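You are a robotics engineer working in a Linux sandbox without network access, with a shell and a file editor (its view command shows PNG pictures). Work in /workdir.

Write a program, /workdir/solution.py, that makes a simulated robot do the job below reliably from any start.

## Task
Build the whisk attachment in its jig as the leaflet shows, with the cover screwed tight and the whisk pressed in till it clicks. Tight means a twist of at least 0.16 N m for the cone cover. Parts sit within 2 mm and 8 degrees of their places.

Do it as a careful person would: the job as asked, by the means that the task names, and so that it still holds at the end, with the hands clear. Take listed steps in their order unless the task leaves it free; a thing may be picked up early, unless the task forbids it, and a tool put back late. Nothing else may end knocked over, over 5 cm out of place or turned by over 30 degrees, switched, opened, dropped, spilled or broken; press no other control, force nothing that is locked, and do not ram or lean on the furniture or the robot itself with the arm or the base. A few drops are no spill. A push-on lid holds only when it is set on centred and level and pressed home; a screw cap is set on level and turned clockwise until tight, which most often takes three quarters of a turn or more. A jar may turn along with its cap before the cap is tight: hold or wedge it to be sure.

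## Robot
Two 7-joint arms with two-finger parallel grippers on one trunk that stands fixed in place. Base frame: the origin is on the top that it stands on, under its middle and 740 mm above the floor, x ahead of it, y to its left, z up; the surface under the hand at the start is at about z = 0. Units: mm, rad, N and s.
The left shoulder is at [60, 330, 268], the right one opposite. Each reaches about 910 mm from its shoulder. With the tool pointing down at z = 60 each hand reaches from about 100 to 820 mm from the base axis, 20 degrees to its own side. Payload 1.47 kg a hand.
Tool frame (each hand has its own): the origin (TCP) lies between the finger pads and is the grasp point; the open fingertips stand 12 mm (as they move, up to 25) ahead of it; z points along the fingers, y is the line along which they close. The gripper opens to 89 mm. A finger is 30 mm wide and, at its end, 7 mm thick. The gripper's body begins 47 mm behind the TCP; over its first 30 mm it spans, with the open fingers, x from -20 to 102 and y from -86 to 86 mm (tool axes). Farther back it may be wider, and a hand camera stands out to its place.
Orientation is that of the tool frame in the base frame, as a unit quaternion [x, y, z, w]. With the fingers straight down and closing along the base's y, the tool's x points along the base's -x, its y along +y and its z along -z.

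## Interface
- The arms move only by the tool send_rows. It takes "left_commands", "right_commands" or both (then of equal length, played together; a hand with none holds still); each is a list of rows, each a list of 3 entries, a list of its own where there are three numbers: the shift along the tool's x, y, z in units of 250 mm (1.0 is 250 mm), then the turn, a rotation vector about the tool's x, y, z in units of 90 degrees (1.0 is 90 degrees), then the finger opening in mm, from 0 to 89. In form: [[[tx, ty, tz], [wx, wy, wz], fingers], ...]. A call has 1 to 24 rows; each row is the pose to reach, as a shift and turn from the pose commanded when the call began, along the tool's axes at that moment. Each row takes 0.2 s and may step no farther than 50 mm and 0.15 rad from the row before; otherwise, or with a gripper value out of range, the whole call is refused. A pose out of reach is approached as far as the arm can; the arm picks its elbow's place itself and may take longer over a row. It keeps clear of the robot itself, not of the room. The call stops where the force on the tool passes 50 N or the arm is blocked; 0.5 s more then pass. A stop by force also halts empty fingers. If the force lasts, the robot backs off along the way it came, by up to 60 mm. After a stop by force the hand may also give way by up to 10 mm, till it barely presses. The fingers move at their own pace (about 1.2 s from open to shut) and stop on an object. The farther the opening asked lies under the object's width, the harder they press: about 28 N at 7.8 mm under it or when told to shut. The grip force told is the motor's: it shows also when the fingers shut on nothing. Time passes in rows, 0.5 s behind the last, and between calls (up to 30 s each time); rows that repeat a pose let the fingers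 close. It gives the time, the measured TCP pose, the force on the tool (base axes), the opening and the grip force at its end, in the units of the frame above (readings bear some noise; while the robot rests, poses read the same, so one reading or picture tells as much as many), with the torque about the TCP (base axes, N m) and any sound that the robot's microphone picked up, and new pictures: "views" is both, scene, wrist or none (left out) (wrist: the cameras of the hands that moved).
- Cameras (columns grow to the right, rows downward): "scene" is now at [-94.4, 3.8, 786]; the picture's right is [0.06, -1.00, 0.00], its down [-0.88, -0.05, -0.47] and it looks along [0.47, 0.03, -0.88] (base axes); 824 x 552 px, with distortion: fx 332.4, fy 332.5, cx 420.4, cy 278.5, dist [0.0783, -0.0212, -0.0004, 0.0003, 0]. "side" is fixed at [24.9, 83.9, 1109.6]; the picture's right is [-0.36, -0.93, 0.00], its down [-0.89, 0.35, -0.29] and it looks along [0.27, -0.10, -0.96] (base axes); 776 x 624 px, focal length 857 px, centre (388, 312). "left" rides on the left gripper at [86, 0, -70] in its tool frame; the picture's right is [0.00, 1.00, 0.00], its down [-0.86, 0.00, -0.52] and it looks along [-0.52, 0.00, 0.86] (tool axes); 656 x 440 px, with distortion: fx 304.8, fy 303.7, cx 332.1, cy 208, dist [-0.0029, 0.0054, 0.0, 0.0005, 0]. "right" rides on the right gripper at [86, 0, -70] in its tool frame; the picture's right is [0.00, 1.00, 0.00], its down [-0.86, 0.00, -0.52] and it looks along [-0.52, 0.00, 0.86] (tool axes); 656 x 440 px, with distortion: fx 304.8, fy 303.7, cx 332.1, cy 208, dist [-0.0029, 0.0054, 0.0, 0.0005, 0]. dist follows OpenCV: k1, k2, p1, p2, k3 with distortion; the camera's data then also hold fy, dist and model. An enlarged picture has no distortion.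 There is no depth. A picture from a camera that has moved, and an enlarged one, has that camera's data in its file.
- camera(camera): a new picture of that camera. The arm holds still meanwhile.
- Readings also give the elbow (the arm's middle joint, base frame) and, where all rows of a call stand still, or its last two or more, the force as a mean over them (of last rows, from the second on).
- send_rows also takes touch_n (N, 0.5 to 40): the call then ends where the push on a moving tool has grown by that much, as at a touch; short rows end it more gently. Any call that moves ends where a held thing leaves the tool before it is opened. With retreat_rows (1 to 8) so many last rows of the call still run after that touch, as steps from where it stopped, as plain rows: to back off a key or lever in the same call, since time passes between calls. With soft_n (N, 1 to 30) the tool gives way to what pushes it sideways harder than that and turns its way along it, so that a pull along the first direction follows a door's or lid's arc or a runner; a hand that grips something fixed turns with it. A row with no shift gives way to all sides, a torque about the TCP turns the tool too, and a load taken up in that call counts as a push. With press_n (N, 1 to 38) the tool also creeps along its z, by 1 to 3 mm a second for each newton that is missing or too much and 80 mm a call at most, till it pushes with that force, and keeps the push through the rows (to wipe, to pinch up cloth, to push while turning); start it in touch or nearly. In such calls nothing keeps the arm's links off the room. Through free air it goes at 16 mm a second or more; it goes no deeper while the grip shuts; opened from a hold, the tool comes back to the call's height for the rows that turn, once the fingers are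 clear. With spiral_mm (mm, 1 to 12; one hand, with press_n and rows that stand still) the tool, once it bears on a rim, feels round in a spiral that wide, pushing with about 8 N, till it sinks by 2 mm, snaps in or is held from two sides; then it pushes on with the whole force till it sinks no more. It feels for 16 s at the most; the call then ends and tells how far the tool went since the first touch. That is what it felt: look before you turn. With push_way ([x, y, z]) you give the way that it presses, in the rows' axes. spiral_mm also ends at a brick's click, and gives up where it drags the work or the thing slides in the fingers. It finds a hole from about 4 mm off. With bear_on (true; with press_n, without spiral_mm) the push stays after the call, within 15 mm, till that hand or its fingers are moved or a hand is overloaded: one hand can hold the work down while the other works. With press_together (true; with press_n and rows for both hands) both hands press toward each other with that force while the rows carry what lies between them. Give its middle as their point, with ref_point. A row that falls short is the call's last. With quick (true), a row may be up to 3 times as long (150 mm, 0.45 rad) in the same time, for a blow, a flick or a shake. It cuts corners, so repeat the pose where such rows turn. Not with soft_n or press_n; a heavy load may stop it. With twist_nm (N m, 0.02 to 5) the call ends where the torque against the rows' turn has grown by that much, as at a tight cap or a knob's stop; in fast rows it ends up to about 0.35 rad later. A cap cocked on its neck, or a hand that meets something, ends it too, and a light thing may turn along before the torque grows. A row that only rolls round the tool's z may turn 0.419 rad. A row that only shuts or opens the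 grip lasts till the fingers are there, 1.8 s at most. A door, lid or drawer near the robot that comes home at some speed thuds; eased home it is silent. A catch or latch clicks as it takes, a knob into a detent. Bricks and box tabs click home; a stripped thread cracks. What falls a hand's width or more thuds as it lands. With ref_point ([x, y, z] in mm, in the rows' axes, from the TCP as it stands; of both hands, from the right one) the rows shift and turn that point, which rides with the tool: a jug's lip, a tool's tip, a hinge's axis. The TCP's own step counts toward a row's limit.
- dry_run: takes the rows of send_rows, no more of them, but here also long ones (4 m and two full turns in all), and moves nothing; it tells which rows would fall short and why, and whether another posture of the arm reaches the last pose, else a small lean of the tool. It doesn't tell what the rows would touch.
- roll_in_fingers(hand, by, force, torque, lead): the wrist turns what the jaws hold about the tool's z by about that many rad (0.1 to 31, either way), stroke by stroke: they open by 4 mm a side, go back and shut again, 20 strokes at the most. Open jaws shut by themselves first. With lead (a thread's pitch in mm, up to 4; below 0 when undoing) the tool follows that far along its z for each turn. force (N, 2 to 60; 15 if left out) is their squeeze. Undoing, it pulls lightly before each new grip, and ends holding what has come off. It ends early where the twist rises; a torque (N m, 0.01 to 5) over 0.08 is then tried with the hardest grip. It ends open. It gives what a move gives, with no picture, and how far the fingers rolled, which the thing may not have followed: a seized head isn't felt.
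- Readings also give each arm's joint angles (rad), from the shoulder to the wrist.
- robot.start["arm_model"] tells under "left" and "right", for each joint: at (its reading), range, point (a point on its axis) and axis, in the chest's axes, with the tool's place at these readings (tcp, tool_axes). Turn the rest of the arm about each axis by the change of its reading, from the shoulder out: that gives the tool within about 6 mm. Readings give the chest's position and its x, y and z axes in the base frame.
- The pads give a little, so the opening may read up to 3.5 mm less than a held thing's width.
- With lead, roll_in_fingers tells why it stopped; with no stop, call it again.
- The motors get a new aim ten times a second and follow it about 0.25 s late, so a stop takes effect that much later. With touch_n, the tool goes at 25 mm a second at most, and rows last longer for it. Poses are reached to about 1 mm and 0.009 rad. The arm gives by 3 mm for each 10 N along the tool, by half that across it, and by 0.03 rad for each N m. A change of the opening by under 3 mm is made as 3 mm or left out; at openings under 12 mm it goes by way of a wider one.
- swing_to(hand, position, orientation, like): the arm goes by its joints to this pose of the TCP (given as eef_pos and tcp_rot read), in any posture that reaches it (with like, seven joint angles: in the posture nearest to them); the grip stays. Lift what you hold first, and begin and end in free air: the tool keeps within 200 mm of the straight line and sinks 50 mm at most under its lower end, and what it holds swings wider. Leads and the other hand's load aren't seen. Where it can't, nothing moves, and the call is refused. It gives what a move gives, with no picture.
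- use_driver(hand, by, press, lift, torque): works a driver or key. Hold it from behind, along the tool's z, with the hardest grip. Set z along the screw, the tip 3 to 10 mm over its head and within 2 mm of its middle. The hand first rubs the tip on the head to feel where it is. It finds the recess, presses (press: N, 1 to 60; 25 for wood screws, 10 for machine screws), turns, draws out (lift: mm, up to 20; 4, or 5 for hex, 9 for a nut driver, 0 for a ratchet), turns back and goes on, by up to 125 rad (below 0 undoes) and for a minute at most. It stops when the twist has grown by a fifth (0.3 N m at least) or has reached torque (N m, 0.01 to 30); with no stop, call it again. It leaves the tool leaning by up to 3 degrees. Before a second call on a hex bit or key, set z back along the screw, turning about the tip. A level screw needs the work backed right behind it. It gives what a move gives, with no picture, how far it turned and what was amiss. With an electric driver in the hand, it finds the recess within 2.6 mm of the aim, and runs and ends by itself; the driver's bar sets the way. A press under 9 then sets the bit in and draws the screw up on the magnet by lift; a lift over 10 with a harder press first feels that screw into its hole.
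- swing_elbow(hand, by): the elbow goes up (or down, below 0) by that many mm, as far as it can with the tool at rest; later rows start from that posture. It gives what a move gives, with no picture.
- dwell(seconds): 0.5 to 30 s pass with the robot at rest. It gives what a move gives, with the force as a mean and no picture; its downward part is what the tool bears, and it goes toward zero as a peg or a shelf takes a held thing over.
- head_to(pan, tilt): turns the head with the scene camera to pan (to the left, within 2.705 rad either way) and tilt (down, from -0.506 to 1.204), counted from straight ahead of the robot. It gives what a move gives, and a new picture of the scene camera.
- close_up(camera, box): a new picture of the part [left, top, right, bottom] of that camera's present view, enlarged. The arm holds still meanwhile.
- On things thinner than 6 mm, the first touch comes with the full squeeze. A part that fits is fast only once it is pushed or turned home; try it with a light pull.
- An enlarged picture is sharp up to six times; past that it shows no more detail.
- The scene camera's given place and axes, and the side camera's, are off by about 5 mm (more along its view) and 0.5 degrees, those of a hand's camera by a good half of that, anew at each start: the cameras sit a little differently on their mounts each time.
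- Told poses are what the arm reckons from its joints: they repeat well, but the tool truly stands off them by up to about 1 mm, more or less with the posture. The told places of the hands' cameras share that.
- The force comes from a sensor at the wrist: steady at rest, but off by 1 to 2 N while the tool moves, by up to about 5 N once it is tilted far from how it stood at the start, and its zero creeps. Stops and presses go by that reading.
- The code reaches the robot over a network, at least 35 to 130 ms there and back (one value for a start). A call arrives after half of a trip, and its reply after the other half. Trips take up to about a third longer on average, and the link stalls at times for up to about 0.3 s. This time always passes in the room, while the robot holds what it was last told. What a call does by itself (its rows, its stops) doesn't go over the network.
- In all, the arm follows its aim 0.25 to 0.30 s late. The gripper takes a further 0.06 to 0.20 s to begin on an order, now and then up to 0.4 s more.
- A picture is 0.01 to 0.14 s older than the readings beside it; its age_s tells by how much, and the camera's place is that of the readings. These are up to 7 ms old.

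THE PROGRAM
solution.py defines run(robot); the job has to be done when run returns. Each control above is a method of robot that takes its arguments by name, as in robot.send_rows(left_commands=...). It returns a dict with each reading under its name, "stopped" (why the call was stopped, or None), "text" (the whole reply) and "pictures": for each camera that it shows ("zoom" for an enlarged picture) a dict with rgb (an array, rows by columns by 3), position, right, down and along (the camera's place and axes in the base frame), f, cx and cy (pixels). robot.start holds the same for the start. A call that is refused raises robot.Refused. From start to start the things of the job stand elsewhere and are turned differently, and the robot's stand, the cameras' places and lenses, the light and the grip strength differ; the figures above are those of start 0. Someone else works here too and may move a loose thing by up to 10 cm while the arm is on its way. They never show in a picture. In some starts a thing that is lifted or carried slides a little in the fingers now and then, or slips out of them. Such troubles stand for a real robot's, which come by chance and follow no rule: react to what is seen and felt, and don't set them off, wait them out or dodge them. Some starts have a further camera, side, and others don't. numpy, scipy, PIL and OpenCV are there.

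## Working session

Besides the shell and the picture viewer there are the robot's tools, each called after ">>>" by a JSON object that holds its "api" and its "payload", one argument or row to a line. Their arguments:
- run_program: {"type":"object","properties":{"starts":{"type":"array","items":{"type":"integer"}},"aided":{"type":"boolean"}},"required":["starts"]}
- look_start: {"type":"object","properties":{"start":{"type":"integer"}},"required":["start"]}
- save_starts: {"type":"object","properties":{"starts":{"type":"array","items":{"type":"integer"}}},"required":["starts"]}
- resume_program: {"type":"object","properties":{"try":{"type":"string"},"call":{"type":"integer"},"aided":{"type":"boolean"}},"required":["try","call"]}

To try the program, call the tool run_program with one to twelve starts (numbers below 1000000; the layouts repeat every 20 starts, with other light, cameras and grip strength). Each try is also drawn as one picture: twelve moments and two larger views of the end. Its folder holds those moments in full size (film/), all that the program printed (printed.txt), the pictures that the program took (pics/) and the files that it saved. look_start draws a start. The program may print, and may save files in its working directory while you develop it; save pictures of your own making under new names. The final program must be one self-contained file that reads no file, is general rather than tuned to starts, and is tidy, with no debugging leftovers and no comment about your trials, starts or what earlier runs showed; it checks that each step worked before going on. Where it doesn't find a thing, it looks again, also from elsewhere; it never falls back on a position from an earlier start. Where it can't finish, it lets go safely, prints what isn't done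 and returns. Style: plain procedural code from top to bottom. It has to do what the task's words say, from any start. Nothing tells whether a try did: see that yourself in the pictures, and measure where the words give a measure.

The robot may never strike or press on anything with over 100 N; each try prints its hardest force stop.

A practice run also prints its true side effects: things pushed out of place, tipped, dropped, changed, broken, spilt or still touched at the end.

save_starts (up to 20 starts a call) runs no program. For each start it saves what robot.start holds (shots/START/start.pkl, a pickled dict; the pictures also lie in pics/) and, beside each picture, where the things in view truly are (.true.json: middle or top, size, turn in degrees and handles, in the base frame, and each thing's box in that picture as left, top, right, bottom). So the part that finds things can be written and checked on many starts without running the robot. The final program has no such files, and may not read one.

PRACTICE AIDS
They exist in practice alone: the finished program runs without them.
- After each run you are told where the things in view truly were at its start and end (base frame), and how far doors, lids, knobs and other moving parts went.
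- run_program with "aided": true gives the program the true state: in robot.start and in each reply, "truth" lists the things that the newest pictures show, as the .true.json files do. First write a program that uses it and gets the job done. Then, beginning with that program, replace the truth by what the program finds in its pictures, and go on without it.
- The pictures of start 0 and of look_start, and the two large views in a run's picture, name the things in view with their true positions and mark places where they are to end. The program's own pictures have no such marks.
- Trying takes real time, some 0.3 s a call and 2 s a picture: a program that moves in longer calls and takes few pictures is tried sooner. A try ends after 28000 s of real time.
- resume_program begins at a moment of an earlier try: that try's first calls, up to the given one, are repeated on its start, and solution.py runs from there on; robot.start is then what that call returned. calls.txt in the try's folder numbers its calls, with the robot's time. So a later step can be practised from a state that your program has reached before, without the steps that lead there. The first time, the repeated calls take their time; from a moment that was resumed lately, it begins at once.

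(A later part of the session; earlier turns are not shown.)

```bash
cd /workdir; ls; ls dev dev/src; wc -l dev/src/*; cat dev/lg.sh; cat dev/story.sh
```

```text
__pycache__
dev
log.txt
pics
runs
shots
solution.py
start0
tmp
dev:
build.py
cal0.py
cal1.py
dataset.py
debug.py
drops.py
e1.py
e2.py
e3.py
e4.py
ed.py
geo.py
kin.py
lg.sh
lib0.py
mock.py
mock_extra.py
mont.py
overview.py
prof.py
refine.py
refine2.py
replay.py
show.py
src
src_bak1
src_bak2
src_bak3
src_bak4
src_bak5
src_bak6
src_bak7
story.sh
sv.py
t_close.py
t_scene.py
t_whisk.py
t_wide.py
truth.py
vis0.py
wh.py
x1.py
x10.py
x11.py
x12.py
x13.py
x14.py
x2.py
x3.py
x4.py
x5.py
x6.py
x7.py
x8.py
x9.py

dev/src:
10_models.py
20_vision.py
30_motion.py
40_room.py
50_find.py
60_steps.py
70_job.py
   282 dev/src/10_models.py
   195 dev/src/20_vision.py
   148 dev/src/30_motion.py
   183 dev/src/40_room.py
   457 dev/src/50_find.py
   605 dev/src/60_steps.py
   119 dev/src/70_job.py
  1989 total
#!/bin/bash
# lg.sh RUN [from-call] [to-call] : compact log; ALL=1 shows plain moves too
f=$(ls -d /workdir/runs/$1*)/log.txt
awk -v a=${2:-0} -v b=${3:-9999} '{n=substr($1,2)+0; if(n>=a&&n<=b) print}' $f | if [ -n "$ALL" ]; then cat; else grep -v "fit .* jig" | grep -v -E "^\[[0-9]+\] send .* w [0-9.]+ *$" | grep -v -E "touch=4 *$"; fi | cut -c1-${W:-230}
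#!/bin/bash
# story.sh RUN from to : steps, troubles and best fits only
W=${W:-190} /workdir/dev/lg.sh $1 $2 $3 | sed 's/ q .* g / g /' | grep -v -E "swin|head r|MARK trouble" | awk -v m=${M:-0.5} '!/ (srch|fit) [0-9]/ || $NF>m' | awk '/dry/{n++; if(n>2) next} !/dry/{if(n>2) print "   (" n " dry)"; n=0} {print}'
```

```bash
cd /workdir; cat dev/src/10_models.py dev/src/20_vision.py
```

```text
"""Builds the whisk attachment in its jig, in the leaflet's order.

Units are mm, rad and N.  A part's pose is (position of the middle of its underside, rotation matrix).
A hand's pose is [x, y, z, yaw, lean]: at yaw 0 and lean 0 the fingers point down and the camera faces the robot.
"""
import functools
import itertools

import cv2
import numpy as np
from scipy.spatial.transform import Rotation

TURN = 2 * np.pi
QUARTER = TURN / 4
UP = np.array([0.0, 0.0, 1.0])

# ---------------------------------------------------------------- the parts

PLATE_TOP = 8.0
HOLDER_TOP = 16.0
PIN_CIRCLE = 13.2
PIN_SPOTS = [PIN_CIRCLE * np.array([np.cos(a), np.sin(a), 0]) for a in np.arange(3) * TURN / 3]


def toothed(count, flank, z):
    """Outline of a gear's face; flank lists (radius, half width) from root to tip."""
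    side = [(r, -w / r) for r, w in flank] + [(r, w / r) for r, w in flank[::-1]]
    ring = [(r * np.cos(a + k * TURN / count), r * np.sin(a + k * TURN / count), z)
            for k in range(count) for r, a in side]
    return ring + ring[:1]


def hoop(centre, radius, z):
    return [(centre[0] + radius * np.cos(a), centre[1] + radius * np.sin(a), z) for a in np.linspace(0, TURN, 17)]


def teeth(bottom, top):
    """The edges of a small gear's teeth as they show from the side."""
    faces = [toothed(12, GEAR_FLANK, z) for z in (bottom, top)]
    return faces + [[a, b] for a, b in zip(*faces) if np.hypot(a[0], a[1]) > 7]


def lug(x):
    root = 28.2 * np.sign(x)
    return [[(root, 7, 10.4), (x, 7, 10.4), (x, -7, 10.4), (root, -7, 10.4)],
            [(x, 7, 10.4), (x, 7, 0), (x, -7, 0), (x, -7, 10.4)]]


def washer(bore, outer, height, inner_bevel, outer_bevel, foot):
    return [(bore, foot), (outer, foot), (outer, height - outer_bevel), (outer - outer_bevel, height),
            (bore + inner_bevel, height), (bore, height - inner_bevel)]


GEAR_FLANK = [(5.35, 1.16), (6.45, 1.0), (7.72, 0.37)]
PIN = [(0, 7.4), (2, 7.4), (2, 21.25), (0.8, 22.5), (0, 22.5)]
WIRE_RADIUS = 0.6
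WIRE = [(4.4, 50), (18.1, 99), (22.4, 118), (22.7, 128), (19.8, 139), (14.6, 149), (8.7, 155.5), (0, 158.5)]

# profile: (radius, height) round the section; rims: those of its corners that show as circles (all, if left out);
# sides: those of its edges that show as outlines; lines: further edges; fallen: all that, if it differs from the
# side; folds: turns that look alike (0: round); bulk: (radius, top) of stacked cylinders that hold it.
SHAPES = {
    "cup": dict(profile=[(6.75, 0.5), (28.9, 0.5), (28.9, 14.0), (26.2, 14.3), (26.2, 23), (25.4, 24), (24.1, 24),
                         (23.5, 23.4), (23.5, 20.6), (10.95, 20.6), (10.1, 19.8), (10.1, 15.7), (6.75, 15.7)],
                rims=[0, 1, 2, 5, 6, 8, 9, 10, 11, 12], sides=[1], lines=lug(32.4) + lug(-32.4), folds=2,
                bulk=[(33, 10.5), (29, 14), (26.3, 24)]),
    "bush": dict(profile=washer(5.22, 10, 9, 0.8, 0.8, 0.85), sides=[1], folds=0, bulk=[(10, 9)]),
    "sun pinion": dict(profile=[(0, 0), (4.9, 0), (4.9, 15), (7.6, 15), (7.6, 19), (5.35, 19), (5.35, 29), (0, 29)],
                       rims=[1, 3], sides=[1, 3], lines=[toothed(12, GEAR_FLANK, 29)], folds=12,
                       fallen=dict(profile=[(0, 0), (4.1, 0), (4.9, 0.8), (4.9, 15), (7.6, 15), (7.6, 19), (7, 19),
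                                            (7, 29), (0, 29)], rims=[1, 2, 3, 4, 5], sides=[2, 4], lines=teeth(19, 29)),
                       bulk=[(5, 15), (7.7, 29)]),
    "carrier": dict(profile=[(10.45, 0.4), (18.35, 0.4), (18.35, 7.1), (18.05, 7.4), (10.45, 7.4)], rims=[0, 1, 2, 4],
                    sides=[1], pins=True, folds=3, bulk=[(18.4, 7.4), (15.3, 22.5)]),
    "planet": dict(profile=[(2.25, 0), (5.35, 0), (5.35, 10.25), (2.25, 10.25)], rims=[3],
                   lines=[toothed(12, GEAR_FLANK, 10.25)], folds=12, bulk=[(7.7, 10.25)],
                   fallen=dict(profile=[(2.25, 0), (7, 0), (7, 10.25), (2.25, 10.25)], rims=[0, 3],
                               lines=teeth(0, 10.25))),
    "ring gear": dict(profile=[(21, 0), (23.35, 0), (23.35, 18), (21, 18)], rims=[1, 2], sides=[1],
                      lines=[toothed(36, [(18.6, 1.28), (19.8, 0.83), (21, 0.25)], 18)], folds=36,
                      fallen=dict(profile=[(19.5, 0), (23.35, 0), (23.35, 18), (19.5, 18)], sides=[1]),
                      bulk=[(23.4, 18)]),
    "spindle": dict(profile=[(0, 0), (18.35, 0), (18.35, 7.2), (17.95, 7.6), (6, 7.6), (6, 39.6), (5, 40.6),
                             (4, 40.6), (2.8, 39.3), (2.8, 30), (0, 30)], sides=[1, 4],
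                    lines=[hoop(spot, 2.4, 7.6) for spot in PIN_SPOTS], folds=3, bulk=[(18.4, 7.6), (6, 40.6)]),
    "spacer": dict(profile=[(6.3, 0), (9, 0), (9, 8), (7.05, 8), (6.3, 7.25)], sides=[1], folds=0, bulk=[(9, 8)]),
    "bearing": dict(profile=[(6.3, 0.4), (11, 0.4), (11, 7.5), (10.5, 8), (9.6, 8), (7.7, 8), (6.85, 8), (6.3, 7.45)],
                    sides=[1], folds=0, bulk=[(11, 8)]),
    "cover": dict(profile=[(6.55, 0), (29.2, 0), (29.2, 25.4), (15.4, 44.6), (14.4, 51.3), (13.4, 52.3), (6.55, 52.3)],
                  rims=[1, 2, 4, 5, 6], sides=[1, 2], folds=0, bulk=[(29.5, 29), (25, 38), (19, 52.3)]),
    "seal": dict(profile=washer(6.3, 10.5, 8, 0.72, 1.2, 0.75), sides=[1], folds=0, bulk=[(10.5, 8)]),
    "whisk": dict(profile=[(0, 0), (2.5, 0), (2.5, 10), (5.5, 10), (7, 11.5), (7, 43), (5, 45), (0, 45)],
                  rims=[1, 4, 5, 6], sides=[1, 4], wires=True, folds=8,
                  bulk=[(2.5, 10), (7, 58), (12, 78), (18, 99), (23.5, 145), (17, 159)]),
}

# usual: how well its edges agree with a picture from afar, standing and fallen; colour: its brightness, redness and
# blueness against the bench; slants: the angles of its axis over level at which it can rest when it doesn't stand.
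LOOKS = {
    "cup": dict(usual=(0.68, 0.6), colour=(-0.47, 0.04, 0.0), slants=[-QUARTER, 0]),
    "bush": dict(usual=(0.85, 0.7), colour=(0.1, 0.32, -0.53), slants=[0]),
    "sun pinion": dict(usual=(0.47, 0.45), colour=(0.3, 0.01, 0.0), slants=[-QUARTER, 0, 0.18]),
    "carrier": dict(usual=(0.6, 0.55), colour=(0.13, 0.44, -0.42), slants=[-QUARTER, 0, -0.3]),
    "planet": dict(usual=(0.38, 0.5), colour=(0.66, 0.05, -0.08), slants=[0]),
    "ring gear": dict(usual=(0.6, 0.6), colour=(-0.26, -0.43, -0.03), slants=[0]),
    "spindle": dict(usual=(0.72, 0.6), colour=(0.6, 0.03, -0.01), slants=[-0.36]),
    "spacer": dict(usual=(0.82, 0.7), colour=(-0.04, -0.52, -0.55), slants=[0]),
    "bearing": dict(usual=(0.72, 0.6), colour=(0.0, 0.17, -0.03), slants=[0]),
    "cover": dict(usual=(0.77, 0.65), colour=(-0.78, 0.02, 0.02), slants=[-QUARTER, 0, -0.52]),
    "seal": dict(usual=(0.85, 0.7), colour=(-0.19, 0.85, -0.07), slants=[0]),
    "whisk": dict(usual=0.45),
}

# width: across the fingers; hold: the fingertips' height on it when it stands; waists: (height, width) where it is
# taken when it doesn't; squeeze: how far a soft part is pressed; seat: its underside's height when fitted; release:
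# that height when it is let go, where the fingers need room; thread: that height before it is screwed down.
HANDLING = {
    "cup": dict(width=52.5, hold=15.2, waists=[(7, 58)], seat=8),
    "bush": dict(width=20, hold=4.6, waists=[(4.5, 20)], seat=23.7, release=28.2),
    "sun pinion": dict(width=15, hold=20, waists=[(22, 15), (10, 15)], seat=17.7),
    "carrier": dict(width=36.7, hold=3.2, waists=[(4, 36.7)], seat=28.6, release=30.5),
    "planet": dict(width=14, hold=5.5, waists=[(5, 15)], seat=36.3, release=42.5),
    "ring gear": dict(width=46.7, hold=8, waists=[(9, 46.7)], seat=28.6),
    "spindle": dict(width=12, hold=22, waists=[(28, 12)], seat=46.6),
    "spacer": dict(width=18, hold=2, waists=[(4, 18)], seat=54.2),
    "bearing": dict(width=22, hold=2, waists=[(4, 22)], seat=62.2),
    "cover": dict(width=58.5, hold=11, waists=[(12, 58.5)], seat=23.6, thread=30),
    "seal": dict(width=21, squeeze=2.2, hold=2, waists=[(4, 21)], seat=75.9, release=82.5),
    "whisk": dict(width=14, waists=[(26, 14), (36, 14), (122, 43)], seat=76),
}

PARTS = {name: dict(shape, **LOOKS[name], **HANDLING[name], radius=max(shape["bulk"])[0], height=shape["bulk"][-1][1])
         for name, shape in SHAPES.items()}

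ORDER = ["cup", "bush", "sun pinion", "carrier", "planet", "planet", "planet", "ring gear", "spindle", "spacer",
         "bearing", "cover", "seal", "whisk"]


def first(pair):
    return pair[0]


def spin(angle):
    c, s = np.cos(angle), np.sin(angle)
    return np.array([[c, -s, 0], [s, c, 0], [0, 0, 1]])


def heading(rotation):
    return np.arctan2(rotation[1, 0] - rotation[0, 1], rotation[0, 0] + rotation[1, 1])


def tilt(rotation):
    return np.arccos(np.clip(rotation[2, 2], -1, 1))


def bearing_of(vector):
    return np.arctan2(vector[1], vector[0])


def lying(pose):
    return abs(pose[1][2, 2]) < 0.85


def askew(pose):
    return abs(pose[1][2, 2]) < 0.985


def upright(pose):
    return pose[1][2, 2] > 0.85


def along(pose, height):
    """The point so far up a thing's axis."""
    return pose[0] + height * pose[1][:, 2]


def middle_of(name, pose):
    return along(pose, PARTS[name]["height"] / 2)


def resting(name, spot, turn, slant):
    """The pose of a part that rests at spot's height with its middle over spot and its axis slant rad over level."""
    part = PARTS[name]
    rotation = spin(turn) @ Rotation.from_rotvec([0, QUARTER - slant, 0]).as_matrix()
    tops = [top for _, top in part["bulk"]]
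    lowest = min(z * np.sin(slant) - radius * np.cos(slant)
                 for (radius, top), bottom in zip(part["bulk"], [0] + tops) for z in (bottom, top))
    return np.r_[spot[:2] - part["height"] / 2 * rotation[:2, 2], spot[2] - lowest], rotation


def wrap(angle, period=TURN):
    return (angle + period / 2) % period - period / 2


def arc(radius, z, angles):
    c, s = np.cos(angles), np.sin(angles)
    return np.stack([radius * c, radius * s, z + 0 * c, -s, c, 0 * c], 1)


def stroke(a, b, spacing=1.2):
    a, b = np.array(a, float), np.array(b, float)
    length = np.linalg.norm(b - a)
    count = max(1, int(length / spacing))
    return np.c_[a + np.outer((np.arange(count) + 0.5) / count, b - a), np.tile((b - a) / length, (count, 1))]


def lathe_edges(profile, rims, sides, eye):
    """Points and tangents on the circles and outlines of a turned shape, seen from eye."""
    edges = [arc(r, z, np.linspace(0, TURN, int(16 + 4 * r), endpoint=False))
             for k, (r, z) in enumerate(profile) if r > 0 and (rims is None or k in rims)]
    for (r0, z0), (r1, z1) in (profile[k:k + 2] for k in sides):
        graze = (r0 + (r1 - r0) * (eye[2] - z0) / (z1 - z0)) / np.hypot(eye[0], eye[1])
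        if abs(graze) < 0.97:
            for angle in np.arctan2(eye[1], eye[0]) + np.arccos(graze) * np.array([-1, 1]):
                edges.append(stroke(spin(angle) @ [r0, 0, z0], spin(angle) @ [r1, 0, z1]))
    return np.vstack(edges)


@functools.cache
def section(profile):
    """The inside of a turned shape's section, in tenths of a millimetre."""
    solid = cv2.fillPoly(np.zeros((700, 400), np.uint8), [np.int32(np.round(np.array(profile) * 10 + [0, 10]))], 1)
    return cv2.erode(solid, np.ones((3, 3)))


def shaded(profile, points, eye):
    """Which of the points the turned shape hides from eye."""
    way = (eye - points) / np.linalg.norm(eye - points, axis=1, keepdims=True)
    path = points[:, None] + np.r_[0.5:4:0.3, 4:100:1.3][:, None] * way[:, None]
    rows = np.clip(path[..., 2] * 10 + 10.5, 0, 699).astype(int)
    columns = np.clip(np.hypot(path[..., 0], path[..., 1]) * 10 + 0.5, 0, 399).astype(int)
    return section(tuple(profile))[rows, columns].any(1)


def rectangle(depth, width):
    corners = [(x * depth / 2, y * width / 2, 0) for x, y in ((1, 1), (-1, 1), (-1, -1), (1, -1), (1, 1))]
    return np.vstack([stroke(a, b, 3) for a, b in zip(corners, corners[1:])])


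def jig_edges(eye):
    angles = np.radians(np.r_[-70:71:2.5, 110:251:2.5])
    facing = np.cos(angles) * eye[0] + np.sin(angles) * eye[1]
    return np.vstack([arc(36.9, 8, angles[facing <= 36.9]), arc(36.9, 0, angles[facing > 36.9]),
                      arc(29.4, 0, angles[facing < 29.4]), arc(29.4, 7.6, angles[facing >= 29.4]),
                      rectangle(94.9, 122.9)])


def wire_edges(eye):
    wire = np.vstack([stroke((r0, 0, z0), (r1, 0, z1), 5) for (r0, z0), (r1, z1) in zip(WIRE, WIRE[1:])])
    wires = np.vstack([(wire.reshape(-1, 3) @ spin(k * TURN / 8).T).reshape(-1, 6) for k in range(8)])
    aside = np.cross(wires[:, 3:], eye - wires[:, :3])
    aside = np.c_[WIRE_RADIUS * aside / np.linalg.norm(aside, axis=1, keepdims=True), 0 * aside]
    return np.vstack([wires + aside, wires - aside])


def shape_of(name, fallen):
    return PARTS[name].get("fallen", PARTS[name]) if fallen else PARTS[name]


@functools.cache
def line_edges(name, fallen):
    lines = shape_of(name, fallen).get("lines", [])
    return np.vstack([np.zeros((0, 6))] + [stroke(a, b) for line in lines for a, b in zip(line, line[1:])])


def part_edges(name, eye, fallen):
    """Points and tangents on the edges of a thing that show from eye, all in the thing's own frame."""
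    if name not in PARTS:
        return jig_edges(eye) if name == "jig" else rectangle(60, 130)
    part = shape_of(name, fallen)
    edges = [lathe_edges(part["profile"], part.get("rims"), part.get("sides", []), eye), line_edges(name, fallen)]
    solids = [(part["profile"], np.zeros(3))]
    if part.get("pins"):
        edges += [lathe_edges(PIN, [2, 3], [1], eye - spot) + np.r_[spot, 0, 0, 0] for spot in PIN_SPOTS]
        solids += [(PIN, spot) for spot in PIN_SPOTS]
    if part.get("wires"):
        edges.append(wire_edges(eye))
    edges = np.vstack(edges)
    for profile, spot in solids:
        edges = edges[~shaded(profile, edges[:, :3] - spot, eye - spot)]
    return edges


# ---------------------------------------------------------------- measuring in pictures


def make_view(picture, position=None):
    """A picture with its camera: axes holds right, down and along as columns."""
    u, _, v = np.linalg.svd(np.stack([picture["right"], picture["down"], picture["along"]], 1))
    image = cv2.GaussianBlur(16 * np.sqrt(picture["rgb"].astype(np.float32) + 4), (0, 0), 1.0)
    grain = np.median(np.linalg.norm(image[::3, 1:] - image[::3, :-1], axis=2))
    return dict(rgb=picture["rgb"], image=image, grain=max(grain, 0.5), axes=u @ v,
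                eye=np.array(picture["position"] if position is None else position, float),
                focal=np.array([picture["f"], picture.get("fy", picture["f"])]),
                centre=np.array([picture["cx"], picture["cy"]]) - 0.5)


def remounted(view, error):
    """The view with its camera shifted and turned by error, given in the camera's axes."""
    return dict(view, eye=view["eye"] + view["axes"] @ error[:3],
                axes=view["axes"] @ Rotation.from_rotvec(error[3:]).as_matrix())


def project(view, points):
    local = (np.asarray(points, float) - view["eye"]) @ view["axes"]
    return view["centre"] + view["focal"] * local[..., :2] / np.maximum(local[..., 2:], 1)


def on_plane(view, pixels, z):
    flat = (np.asarray(pixels, float) - view["centre"]) / view["focal"]
    way = np.concatenate([flat, np.ones_like(flat[..., :1])], -1) @ view["axes"].T
    return view["eye"] + way * (z - view["eye"][2]) / np.minimum(way[..., 2:], -1e-3)


def pixels_per_mm(view, point):
    return view["focal"][0] / ((point - view["eye"]) @ view["axes"][:, 2])


def within(view, pixels, margin=3):
    return ((pixels > margin) & (pixels < np.array(view["rgb"].shape[1::-1]) - 1 - margin)).all(-1)


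def sample(image, pixels):
    pixels = pixels.astype(np.float32)
    return cv2.remap(image, pixels[..., 0], pixels[..., 1], cv2.INTER_LINEAR, borderMode=cv2.BORDER_REPLICATE)


def seen_edges(view, name, pose):
    """The thing's edges, in its own frame, that lie in the picture and aren't hidden by fingers or other parts."""
    position, rotation = pose
    edges = part_edges(name, (view["eye"] - position) @ rotation, not upright(pose))
    points = edges[:, :3] @ rotation.T + position
    pixels = project(view, points)
    keep = within(view, pixels)
    for hull, origin, outward in view.get("fingers", []):
        covered = np.array([cv2.pointPolygonTest(hull, tuple(pixel), False) > 0 for pixel in pixels.tolist()], bool)
        keep &= ~(covered & ((points - origin) @ outward > 0.5))
    for other, (origin, axes) in view.get("solids", []):
        keep &= ~shaded(PARTS[other]["profile"], (points - origin) @ axes, (view["eye"] - origin) @ axes)
    return edges[keep]


def edge_normals(view, edges, pose):
    position, rotation = pose
    points = edges[:, :3] @ rotation.T + position
    pixels = project(view, points)
    along = project(view, points + 0.05 * edges[:, 3:] @ rotation.T) - pixels
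    along /= np.linalg.norm(along, axis=1, keepdims=True) + 1e-9
    return pixels, along[:, ::-1] * [-1, 1]


def snap(view, edges, pose, reach):
    """For each edge point: the picture's edge near it (within reach pixels), its normal and a weight."""
    pixels, normals = edge_normals(view, edges, pose)
    steps = np.arange(-np.ceil(reach) - 1, np.ceil(reach) + 1.1, 0.5)
    line = pixels[:, None] + steps[:, None] * normals[:, None]
    aside = 1.5 * normals[:, None, ::-1] * [-1, 1]
    shades = sum(sample(view["image"], line + k * aside) for k in (-1, 0, 1)) / 3
    slope = np.linalg.norm(shades[:, 2:] - shades[:, :-2], axis=2)
    inner, steps = slope[:, 1:-1], steps[2:-2]
    merit = np.sqrt(inner) * (inner >= slope[:, 2:]) * (inner >= slope[:, :-2]) * np.exp(-(steps / reach) ** 2)
    rows, best = np.arange(len(pixels)), merit.argmax(1)
    a, b, c = slope[rows, best], slope[rows, best + 1], slope[rows, best + 2]
    offset = np.clip(steps[best] + 0.25 * (a - c) / np.minimum(a - 2 * b + c, -1e-6), -reach - 1, reach + 1)
    weight = np.clip((b - 1.3 * view["grain"]) / (3 + 2 * view["grain"]), 0, 1) * (merit.max(1) > 0)
    return pixels + offset[:, None] * normals, normals, weight


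def solve(misses, start, slack, guess, soft):
    """One robust Gauss-Newton step from guess; each unknown is tied to start within its slack."""
    now = misses(guess)
    jacobian = np.stack([(misses(guess + 1e-4 * unit) - now) / 1e-4 for unit in np.eye(len(guess))], 1)
    tie = (3 * soft / np.asarray(slack, float)) ** 2
    step = np.zeros(len(guess))
    for _ in range(5):
        weighted = jacobian.T / (1 + ((now + jacobian @ step) / soft) ** 2)
        step = -np.linalg.solve(weighted @ jacobian + np.diag(tie), weighted @ now + tie * (guess - start))
    return guess + step


def nudged(pose, change, pivot):
    """The pose shifted by change[:3] and turned by change[3:] about the point pivot mm up its axis."""
    position, rotation = pose
    turned = Rotation.from_rotvec(change[3:]).as_matrix() @ rotation
    return position + change[:3] + pivot * (rotation[:, 2] - turned[:, 2]), turned


def fit(view, name, pose, rise=0.3, lean=0.002, reach=1.0):
    """Lays the thing's edges on the picture's.  rise and lean say how far its height and tilt may be off, reach
    how far (mm) its edges.  Gives the pose and the share of its edges that were found."""
    part = PARTS.get(name, dict(height=0, folds=2))
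    slack = [5, 5, rise, lean, lean, 0.3 if part["folds"] or lying(pose) else 1e-4]
    pivot, change, share = min(part["height"], 45) * 0.7, np.zeros(6), 0.0
    for pixels in np.geomspace(max(3, reach * pixels_per_mm(view, pose[0])), 2, 6).tolist() + [2]:
        edges = seen_edges(view, name, nudged(pose, change, pivot))
        if len(edges) < 25:
            return pose, 0.0
        found, normals, weight = snap(view, edges, nudged(pose, change, pivot), pixels)

        def misses(trial):
            position, rotation = nudged(pose, trial, pivot)
            return ((project(view, edges[:, :3] @ rotation.T + position) - found) * normals).sum(1)

        change = solve(lambda trial: weight * misses(trial), np.zeros(6), slack, change, pixels / 4)
        share = np.mean(np.minimum(2 * weight, 1) * (np.abs(misses(change)) < 1.2))
    return nudged(pose, change, pivot), share


def doubled(ways):
    """The vectors at twice their angles, so that opposite ones agree."""
    return np.stack([ways[..., 0] ** 2 - ways[..., 1] ** 2, 2 * ways[..., 0] * ways[..., 1]], -1)


def edge_field(view, scale):
    """The picture's edges at a reduced scale, each as a vector at twice its angle and of length up to 1."""
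    key = round(scale, 1)
    fields = view.setdefault("fields", {})
    if key not in fields:
        image = cv2.resize(view["image"], None, fx=key, fy=key, interpolation=cv2.INTER_AREA)
        gx, gy = cv2.Scharr(image, -1, 1, 0) / 32, cv2.Scharr(image, -1, 0, 1) / 32
        field = np.dstack([(gx * gx - gy * gy).sum(2), (2 * gx * gy).sum(2)])
        energy = (gx * gx + gy * gy).sum(2)
        fields[key] = cv2.GaussianBlur(field / (energy + 9 + 4 * np.median(energy))[..., None], (0, 0), 0.6)
    return fields[key], key


def accord(agreed, ways):
    """One score for edge points that agree so well with a picture.  Edges of all directions have to."""
    weights = (1 + ways @ np.array(hoop((0, 0), 1, 0))[:, :2].T) ** 2
    return min(agreed.mean(), (agreed @ weights / (weights.sum(0) + 12)).min() + 0.15)


def match(view, name, pose, radius, fineness=3.0):
    """Slides the thing level by up to radius mm to where its edges agree best with the picture: (score, pose)."""
    position, rotation = pose
    edges = seen_edges(view, name, pose)
    if len(edges) < 25:
        return 0.0, pose
    middle = position + rotation @ edges[:, :3].mean(0)
    field, scale = edge_field(view, np.clip(fineness / pixels_per_mm(view, middle), 0.1, 1))
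    pixels, normals = edge_normals(view, edges, pose)
    cells, ways = np.round((pixels + 0.5) * scale - 0.5).astype(int), doubled(normals)
    low, room = cells.min(0), int(radius * pixels_per_mm(view, middle) * scale) + 1
    template = np.zeros(tuple(cells.max(0) - low + 1)[::-1] + (2,), np.float32)
    np.add.at(template, (cells[:, 1] - low[1], cells[:, 0] - low[0]), ways)
    shift = np.float32([[1, 0, room - low[0]], [0, 1, room - low[1]]])
    window = cv2.warpAffine(field, shift, (template.shape[1] + 2 * room, template.shape[0] + 2 * room))
    best = np.array(cv2.minMaxLoc(cv2.matchTemplate(window, template, cv2.TM_CCORR))[3])
    columns, rows = (cells - low + best).T
    moved = on_plane(view, project(view, middle) + (best - room) / scale, middle[2])
    agreed = (window[rows, columns] * ways).sum(1)
    return agreed.mean() if name == "whisk" else accord(agreed, ways), (position + moved - middle, rotation)


def agreement(view, name, pose):
    """For each edge point in sight, from -1 to 1: how plainly the picture has an edge there that runs its way.
    Gives these and the points' doubled normals."""
    pixels, normals = edge_normals(view, seen_edges(view, name, pose), pose)
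    field, scale = edge_field(view, np.clip(3 / pixels_per_mm(view, pose[0]), 0.2, 1))
    return (sample(field, (pixels[None] + 0.5) * scale - 0.5)[0] * doubled(normals)).sum(1), doubled(normals)


def turned_round(pose, folds, count):
    """The pose, and that many in all that differ from it by a turn about its axis."""
    return [(pose[0], pose[1] @ spin(TURN / folds * k / count)) for k in range(count)] if folds else [pose]


def locate(view, name, pose, radius, rise=0.3, lean=0.002):
    """Finds the thing within radius mm of the pose, however it is turned: (pose, share of its edges found)."""
    folds = PARTS[name]["folds"] if name in PARTS else 0
    for reach in (radius, 2.0) if radius > 4 else (radius,):
        _, pose = max((match(view, name, turned, reach) for turned in turned_round(pose, folds, 6)), key=first)
    pose, share = fit(view, name, pose, rise, lean, 0.7)
    if folds in (2, 3) and share > 0.3:
        pose = max(turned_round(pose, folds, 45), key=lambda turned: np.sum(agreement(view, name, turned)[0] - 0.25))
        pose, share = fit(view, name, pose, rise, lean, 0.7)
    return pose, share
```

```bash
cd /workdir; cat dev/src/30_motion.py dev/src/40_room.py
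```

```text
# ---------------------------------------------------------------- moving

SIDE = {"left": 1, "right": -1}
OTHER = {"left": "right", "right": "left"}
SHOULDER = {hand: np.array([60.0, 330.0 * side]) for hand, side in SIDE.items()}
WRIST_BACK = 247.0
CAMERA_SPOT = np.array([86.0, 0.0, -70.0])
OPEN, SHUT = 89.0, 0.0

# What the program knows: the last readings; for each hand its commanded pose and opening, its camera's error,
# the jig as it sees it and what it holds; the loose things on the bench; the parts fitted so far.
state = {}


class Trouble(Exception):
    """A step went wrong and may be tried again."""


def tool_axes(pose):
    c, s = np.cos(pose[4]), np.sin(pose[4])
    return spin(pose[3]) @ np.array([[-c, 0, -s], [0, 1, 0], [s, 0, -c]])


def tip_reach(opening):
    """How far the fingertips stand ahead of the TCP."""
    return np.sqrt(55 ** 2 - (opening / 2 - 9) ** 2) - 29.8


def reading(hand, name):
    return np.array(state["readings"][f"{hand}_{name}"], float)


def measured_frame(hand):
    return reading(hand, "eef_pos"), Rotation.from_quat(reading(hand, "tcp_rot")).as_matrix()


def here(hand):
    """The hand's measured pose, its yaw counted on past whole turns."""
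    position, axes = measured_frame(hand)
    yaw = state[hand]["yaw"] + wrap(np.arctan2(-axes[0, 1], axes[1, 1]) - state[hand]["yaw"])
    return np.r_[position, yaw, np.arctan2(axes[2, 0], -axes[2, 2])]


def rows_for(hand, poses, opening):
    (position, axes), rows, last = measured_frame(hand), [], np.zeros(3)
    for pose in poses:
        turn = Rotation.from_matrix(axes.T @ tool_axes(pose)).as_rotvec()
        last = turn * (1 - TURN / np.linalg.norm(turn)) if np.linalg.norm(turn - last) > np.pi else turn
        rows.append([((pose[:3] - position) @ axes / 250).tolist(), (last / QUARTER).tolist(), float(opening)])
    return rows


def send(robot, hand, rows, **options):
    """Plays the rows and gives why they were stopped, if they were.  Watches over what the hand holds."""
    before = reading(hand, "eef_pos")
    state["readings"] = robot.send_rows(**{f"{hand}_commands": rows}, **options)
    state[hand].update(opening=rows[-1][2], yaw=here(hand)[3])
    stopped, held, width = state["readings"]["stopped"], state[hand]["held"], reading(hand, "width")
    squeezing = rows[-1][2] > 0 and reading(hand, "grasp_force") > 1
    if held and ("left the tool" in (stopped or "") and not squeezing or width < 1.5):
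        way = reading(hand, "eef_pos") - before
        state["last had"][held["name"]] = before + way * max(0.5, 1 - 60 / (np.linalg.norm(way) + 1))
        state[hand]["held"] = None
        raise Trouble(f"the {held['name']} slipped out of the fingers")
    if held and width < held["width"] - 4:
        held.update(width=width, pose=(held["pose"][0] - 15 * UP @ measured_frame(hand)[1], held["pose"][1]))
        raise Trouble(f"the {held['name']} slid in the fingers")
    return stopped


def path(start, goals, step):
    poses = []
    for goal in goals:
        change = np.array(goal, float) - start
        count = int(np.ceil(max(np.linalg.norm(change[:3]) / step, np.hypot(change[3], change[4]) / 0.135, 1)))
        poses += [start + change * (k + 1) / count for k in range(count)]
        start = poses[-1]
    return poses


def move(robot, hand, goals, opening=None, step=42.0, rest=0, **options):
    """Goes through the goals in straight lines and rests for some rows.  Gives why it was stopped, if it was."""
    opening = state[hand]["opening"] if opening is None else opening
    poses = path(here(hand), goals, step)
    poses += poses[-1:] * rest
    for first in range(0, len(poses), 22):
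        stopped = send(robot, hand, rows_for(hand, poses[first:first + 22], opening), **options)
        if stopped:
            return stopped
    return None


def roll(robot, hand, angle, rate, opening, **options):
    """Turns the hand clockwise about its own axis, rate rad a row.  Gives why it was stopped, if it was."""
    count = int(np.ceil(abs(angle) / rate))
    state[hand]["yaw"] = here(hand)[3] - angle / 2
    turns = np.linspace(0, angle / QUARTER, count + 1)[1:]
    return send(robot, hand, [[[0, 0, 0], [0, 0, turn], float(opening)] for turn in turns.tolist()], **options)


def raised(pose, by):
    return pose + [0, 0, by, 0, 0]


def still(opening, count=2):
    return [[[0, 0, 0], [0, 0, 0], float(opening)]] * count


def azimuth(hand, point):
    return bearing_of(point[:2] - SHOULDER[hand])


def easy_yaw(hand, point):
    return azimuth(hand, point) + SIDE[hand] * np.radians(75)


def nearer_hand(point):
    return "left" if point[1] > 0 else "right"


def wrist_yaws(hand, point, yaw, period):
    """The yaws, equal to yaw but for whole periods, that the wrist allows over the point."""
    middle = azimuth(hand, point) + SIDE[hand] * np.radians(168)
    yaws = middle + wrap(yaw - middle, period) + period * np.arange(-40, 41)
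    return yaws[np.abs(yaws - middle) <= np.radians(158)]


def hand_view(robot, hand, point, half):
    """An enlarged picture from the hand's camera of the space half mm round the point."""
    arm = state[hand]
    pose = here(hand)
    axes = tool_axes(pose)
    eye = pose[:3] + axes @ CAMERA_SPOT
    nominal = dict(eye=eye, axes=axes @ [[0, -0.855, -0.518], [1, 0, 0], [0, -0.518, 0.855]], **arm["lens"])
    nominal = remounted(nominal, arm["mount"])
    size = arm["size"] * np.clip(2 * half * pixels_per_mm(nominal, point) / arm["size"][1], 1 / 5.5, 1)
    corner = np.clip(project(nominal, point) - size / 2, 0, arm["size"] - size)
    picture = robot.close_up(camera=hand, box=np.r_[corner, corner + size].tolist())["pictures"]["zoom"]
    view = remounted(make_view(picture, eye), arm["mount"])
    gap, tip = reading(hand, "width") / 2, tip_reach(reading(hand, "width"))
    view["fingers"] = []
    for side in (-1, 1):
        corners = np.array([(x, side * y, z) for x in (-16, 16)
                            for y, z in ((gap, tip + 1), (gap + 9, tip + 1), (gap, -30), (gap + 25, -30))])
        hull = cv2.convexHull(project(view, pose[:3] + corners @ axes.T).astype(np.float32))
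        view["fingers"].append((hull, pose[:3] + side * gap * axes[:, 1], side * axes[:, 1]))
    return view


# ---------------------------------------------------------------- keeping clear of things

# Joint angles for the parked hand: with the elbow out of the head camera's view, and ready for work.
FOLDED = [0.9, -1.0, -0.75, 2.2, -0.65, 1.75, -1.6]
READY = [-0.45, -0.62, 0, 2.33, 0, 1.43, -2.29]
BODY_POINTS = np.array([(x, y, -47) for x in (-20, 0, 20) for y in np.linspace(-66, 66, 11)]
                       + [(x, y, -47) for x in np.linspace(36, 102, 6) for y in np.linspace(-36, 36, 7)]
                       + [(42 * np.cos(a), 64 * np.sin(a), z) for a in np.arange(16) * TURN / 16
                          for z in (-77, -165, -260)])


def discs(name, pose):
    """Rows of (x, y, radius, top): upright cylinders that together hold the thing."""
    slant, bottom, rows = np.sin(tilt(pose[1])), 0.0, []
    for radius, top in PARTS[name]["bulk"]:
        for height in np.linspace(bottom, top, 2 + int((top - bottom) * slant / 8)):
            point = along(pose, height)
            rows.append([point[0], point[1], radius, point[2] + radius * slant])
        bottom = top
    return np.array(rows)


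def slab(pose, length, width, top):
    spots = np.array([(x, y, 0) for x in np.linspace(-1, 1, int(length / 12)) * (length / 2 - 7)
                      for y in np.linspace(-1, 1, int(width / 12)) * (width / 2 - 7)]) @ pose[1].T + pose[0]
    return np.c_[spots[:, :2], np.tile([9, top], (len(spots), 1))]


def jig_discs(jig):
    nuts = [[*(jig[0] + jig[1] @ [37 * x, 51 * y, 0])[:2], 6, PLATE_TOP + 4] for x in (-1, 1) for y in (-1, 1)]
    return np.vstack([slab(jig, 95, 123, PLATE_TOP), [[*jig[0][:2], 37, PLATE_TOP + 8]], nuts])


def obstacles(but=None):
    """Everything on the bench as discs, but for the given thing."""
    things = [thing for thing in state["loose"] + state["fitted"] if thing is not but]
    return np.vstack([state["furniture"]] + [discs(thing["name"], thing["pose"]) for thing in things])


def tall_furniture():
    return state["furniture"][state["furniture"][:, 3] > 30]


def floor_at(spot, blocks):
    """The point on the bench, or on top of the discs that stand there, at this spot."""
    return np.r_[spot[:2], blocks[gaps(spot[None], blocks)[0] < 0, 3].max(initial=0)]


def stack_top():
    return max([PLATE_TOP + 8] + [discs(thing["name"], thing["pose"])[:, 3].max() for thing in state["fitted"]])


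def finger_points(opening):
    gap, tip = opening / 2, tip_reach(opening)
    return np.array([(x, side * (gap + out), tip - back) for x in np.linspace(-15, 15, 5) for side in (-1, 1)
                     for out, back in ((0, 0), (7, 0), (13, 10), (14, 25), (15, 42), (25, 52), (36, 62))])


def hand_points(pose, opening, held=None):
    """Points on the outside of the hand at this pose, and of what it holds."""
    points = [finger_points(opening), BODY_POINTS]
    if held:
        (position, rotation), bottom = held["pose"], 0.0
        for radius, top in PARTS[held["name"]]["bulk"]:
            angles = np.linspace(0, TURN, int(8 + radius / 2), endpoint=False)
            for r, z in ((radius, bottom), (radius, (bottom + top) / 2), (radius, top), (radius / 2, bottom)):
                points.append(arc(r, z, angles)[:, :3] @ rotation.T + position)
            bottom = top
    return np.vstack(points) @ tool_axes(pose).T + pose[:3]


def gaps(points, blocks):
    """Level distances from each point to each disc."""
    return np.hypot(points[:, :1] - blocks[:, 0], points[:, 1:2] - blocks[:, 1]) - blocks[:, 2]


def apart(some, others):
    """The least level distance between two sets of discs."""
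    return (gaps(some, others) - some[:, 2:3]).min(initial=999)


def clearance(points, blocks):
    """The least level distance from the points to a disc that reaches up to them."""
    return np.where(points[:, 2:] < blocks[:, 3] + 1, gaps(points, blocks), 99).min(initial=99)


def lift_needed(points, blocks, margin):
    """How far the points must rise to pass over the bench and all discs within margin of them."""
    return np.where(gaps(points, blocks) < margin, blocks[:, 3] - points[:, 2:], -999).max(initial=-points[:, 2].min())


def lifted_clear(hand, pose, opening, by):
    """The pose, raised if need be till the hand and what it holds are so far over the things near them."""
    return raised(pose, max(0, lift_needed(hand_points(pose, opening, state[hand]["held"]), obstacles(), 10) + by))


def wrist_spot(pose):
    return pose[:2] - WRIST_BACK * tool_axes(pose)[:2, 2]


def trunk_room(points):
    """The least level distance from the points to the space that the robot keeps round its mast and its arms' feet."""
    return gaps(points, np.array([[0, 0, 30], *([*base, 73] for base in SHOULDER.values())])).min()


def arm_room(hand, pose):
    """Roughly how far (mm) the pose lies inside what the arm can do; below 0 it is outside."""
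    wrist = wrist_spot(pose)
    stretch = np.linalg.norm(wrist - SHOULDER[hand])
    return min(stretch - 195, 725 - stretch - 0.6 * max(pose[2] - 100, 0), np.linalg.norm(wrist) - 75,
               np.linalg.norm(wrist - SHOULDER[OTHER[hand]]) - 135, trunk_room(hand_points(pose, 20)))


def route(hand, goal, step, delay=0.0):
    """Poses from here to the goal, with the wrist on a curve round the shoulder.  The hand does its turning with the
    fingers down, and begins it after the share delay of the way (below 0: ends it that much early)."""
    ends = (here(hand), goal)
    radii = [np.linalg.norm(wrist_spot(pose) - SHOULDER[hand]) for pose in ends]
    angles = [azimuth(hand, wrist_spot(pose)) for pose in ends]
    turns = np.array([[pose[3] - angle, pose[4]] for pose, angle in zip(ends, angles)])
    if np.ptp(turns[:, 0]) > 0.5:
        turns = np.array([turns[0], turns[0] * [1, 0], turns[1] * [1, 0], turns[1]])
    turned = np.r_[0, np.linalg.norm(np.diff(turns, axis=0), axis=1).cumsum()]
    length = np.hypot(np.ptp(radii), max(radii) * np.ptp(angles))
    count = int(max(length / step, turned[-1] / 0.125 / (1 - abs(delay)))) + 1
    progress = (np.linspace(0, 1, count + 1) - max(delay, 0)) / (1 - abs(delay)) * turned[-1]
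    radii, angles, poses = (np.linspace(*pair, count + 1) for pair in (radii, angles, ends))
    poses[:, 3], poses[:, 4] = np.interp(progress, turned, turns[:, 0]) + angles, np.interp(progress, turned, turns[:, 1])
    for pose, radius, angle in zip(poses, radii, angles):
        pose[:2] += SHOULDER[hand] + radius * spin(angle)[:2, 0] - wrist_spot(pose)
    return poses


def travel(robot, hand, goal, opening=None, rest=2):
    """Takes the hand to the goal over whatever stands between: high and brisk when empty, low when it carries."""
    held, blocks = state[hand]["held"], obstacles()
    width = reading(hand, "width") if held else max(reading(hand, "width"), opening or 0)
    poses = max((route(hand, goal, 30 if held else 40, delay) for delay in (0, 0.5, -0.5)),
                key=lambda poses: min(20, *(trunk_room(hand_points(pose, width, held)) for pose in poses)))
    floor = np.array([pose[2] + lift_needed(hand_points(pose, width, held), blocks, 14) for pose in poses])
    floor = floor + 12 if held else np.maximum(floor + 25, 105)
    floor = np.array([floor[max(k - 1, 0):k + 2].max() for k in range(len(floor))])
    steps = np.arange(len(poses))
    lowest = np.maximum(poses[0, 2] - 14 * steps, goal[2] - 22 * steps[::-1]) if held else poses[:, 2]
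    poses[:, 2] = np.maximum(floor, lowest)
    stopped = move(robot, hand, [*poses, goal], opening, rest=rest, step=46)
    if stopped:
        raise Trouble(stopped)
    if np.abs((here(hand) - goal) * [1, 1, 1, 100, 100]).max() > 1.5:
        move(robot, hand, [goal], rest=rest)
    if np.abs((here(hand) - goal) * [1, 1, 1, 100, 100]).max() > 4:
        state[hand]["out of reach"].append(goal)
        raise Trouble("the arm didn't get to its place")


def in_reach(robot, hand, goal, opening):
    """Asks the robot whether the arm gets to the goal and the space over it, unless that is plain."""
    if any(np.abs((goal - pose) * [1, 1, 0, 50, 50]).max() < 4 for pose in state[hand]["out of reach"]):
        return False
    if arm_room(hand, goal) > 70 and abs(goal[4]) < 0.1:
        return True
    poses = route(hand, raised(goal, 70), 60)
    poses = [*poses[np.unique(np.linspace(1, len(poses) - 1, 16).astype(int))], raised(goal, 35), goal]
    short = "short" in robot.dry_run(**{f"{hand}_commands": rows_for(hand, poses, opening)})["text"]
    state[hand]["out of reach"] += [goal] * short
    return not short


def swing(robot, hand, pose, posture):
    """Takes the hand to the pose with the arm's joints as near to the posture as can be."""
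    turn = Rotation.from_matrix(tool_axes(pose)).as_quat().tolist()
    state["readings"] = robot.swing_to(hand=hand, position=pose[:3].tolist(), orientation=turn, like=list(posture))


def park(robot, hand, posture=None):
    """Takes the empty hand up and aside and, if one is given, the arm into that posture."""
    goal = np.array([330, 460 * SIDE[hand], 320, 1.3 * SIDE[hand], 0])
    if np.linalg.norm(here(hand)[:3] - goal[:3]) > 20:
        travel(robot, hand, goal, rest=0)
    if posture and np.abs(reading(hand, "joint angles") - posture)[:3].max() > 0.3:
        swing(robot, hand, goal, posture)
```

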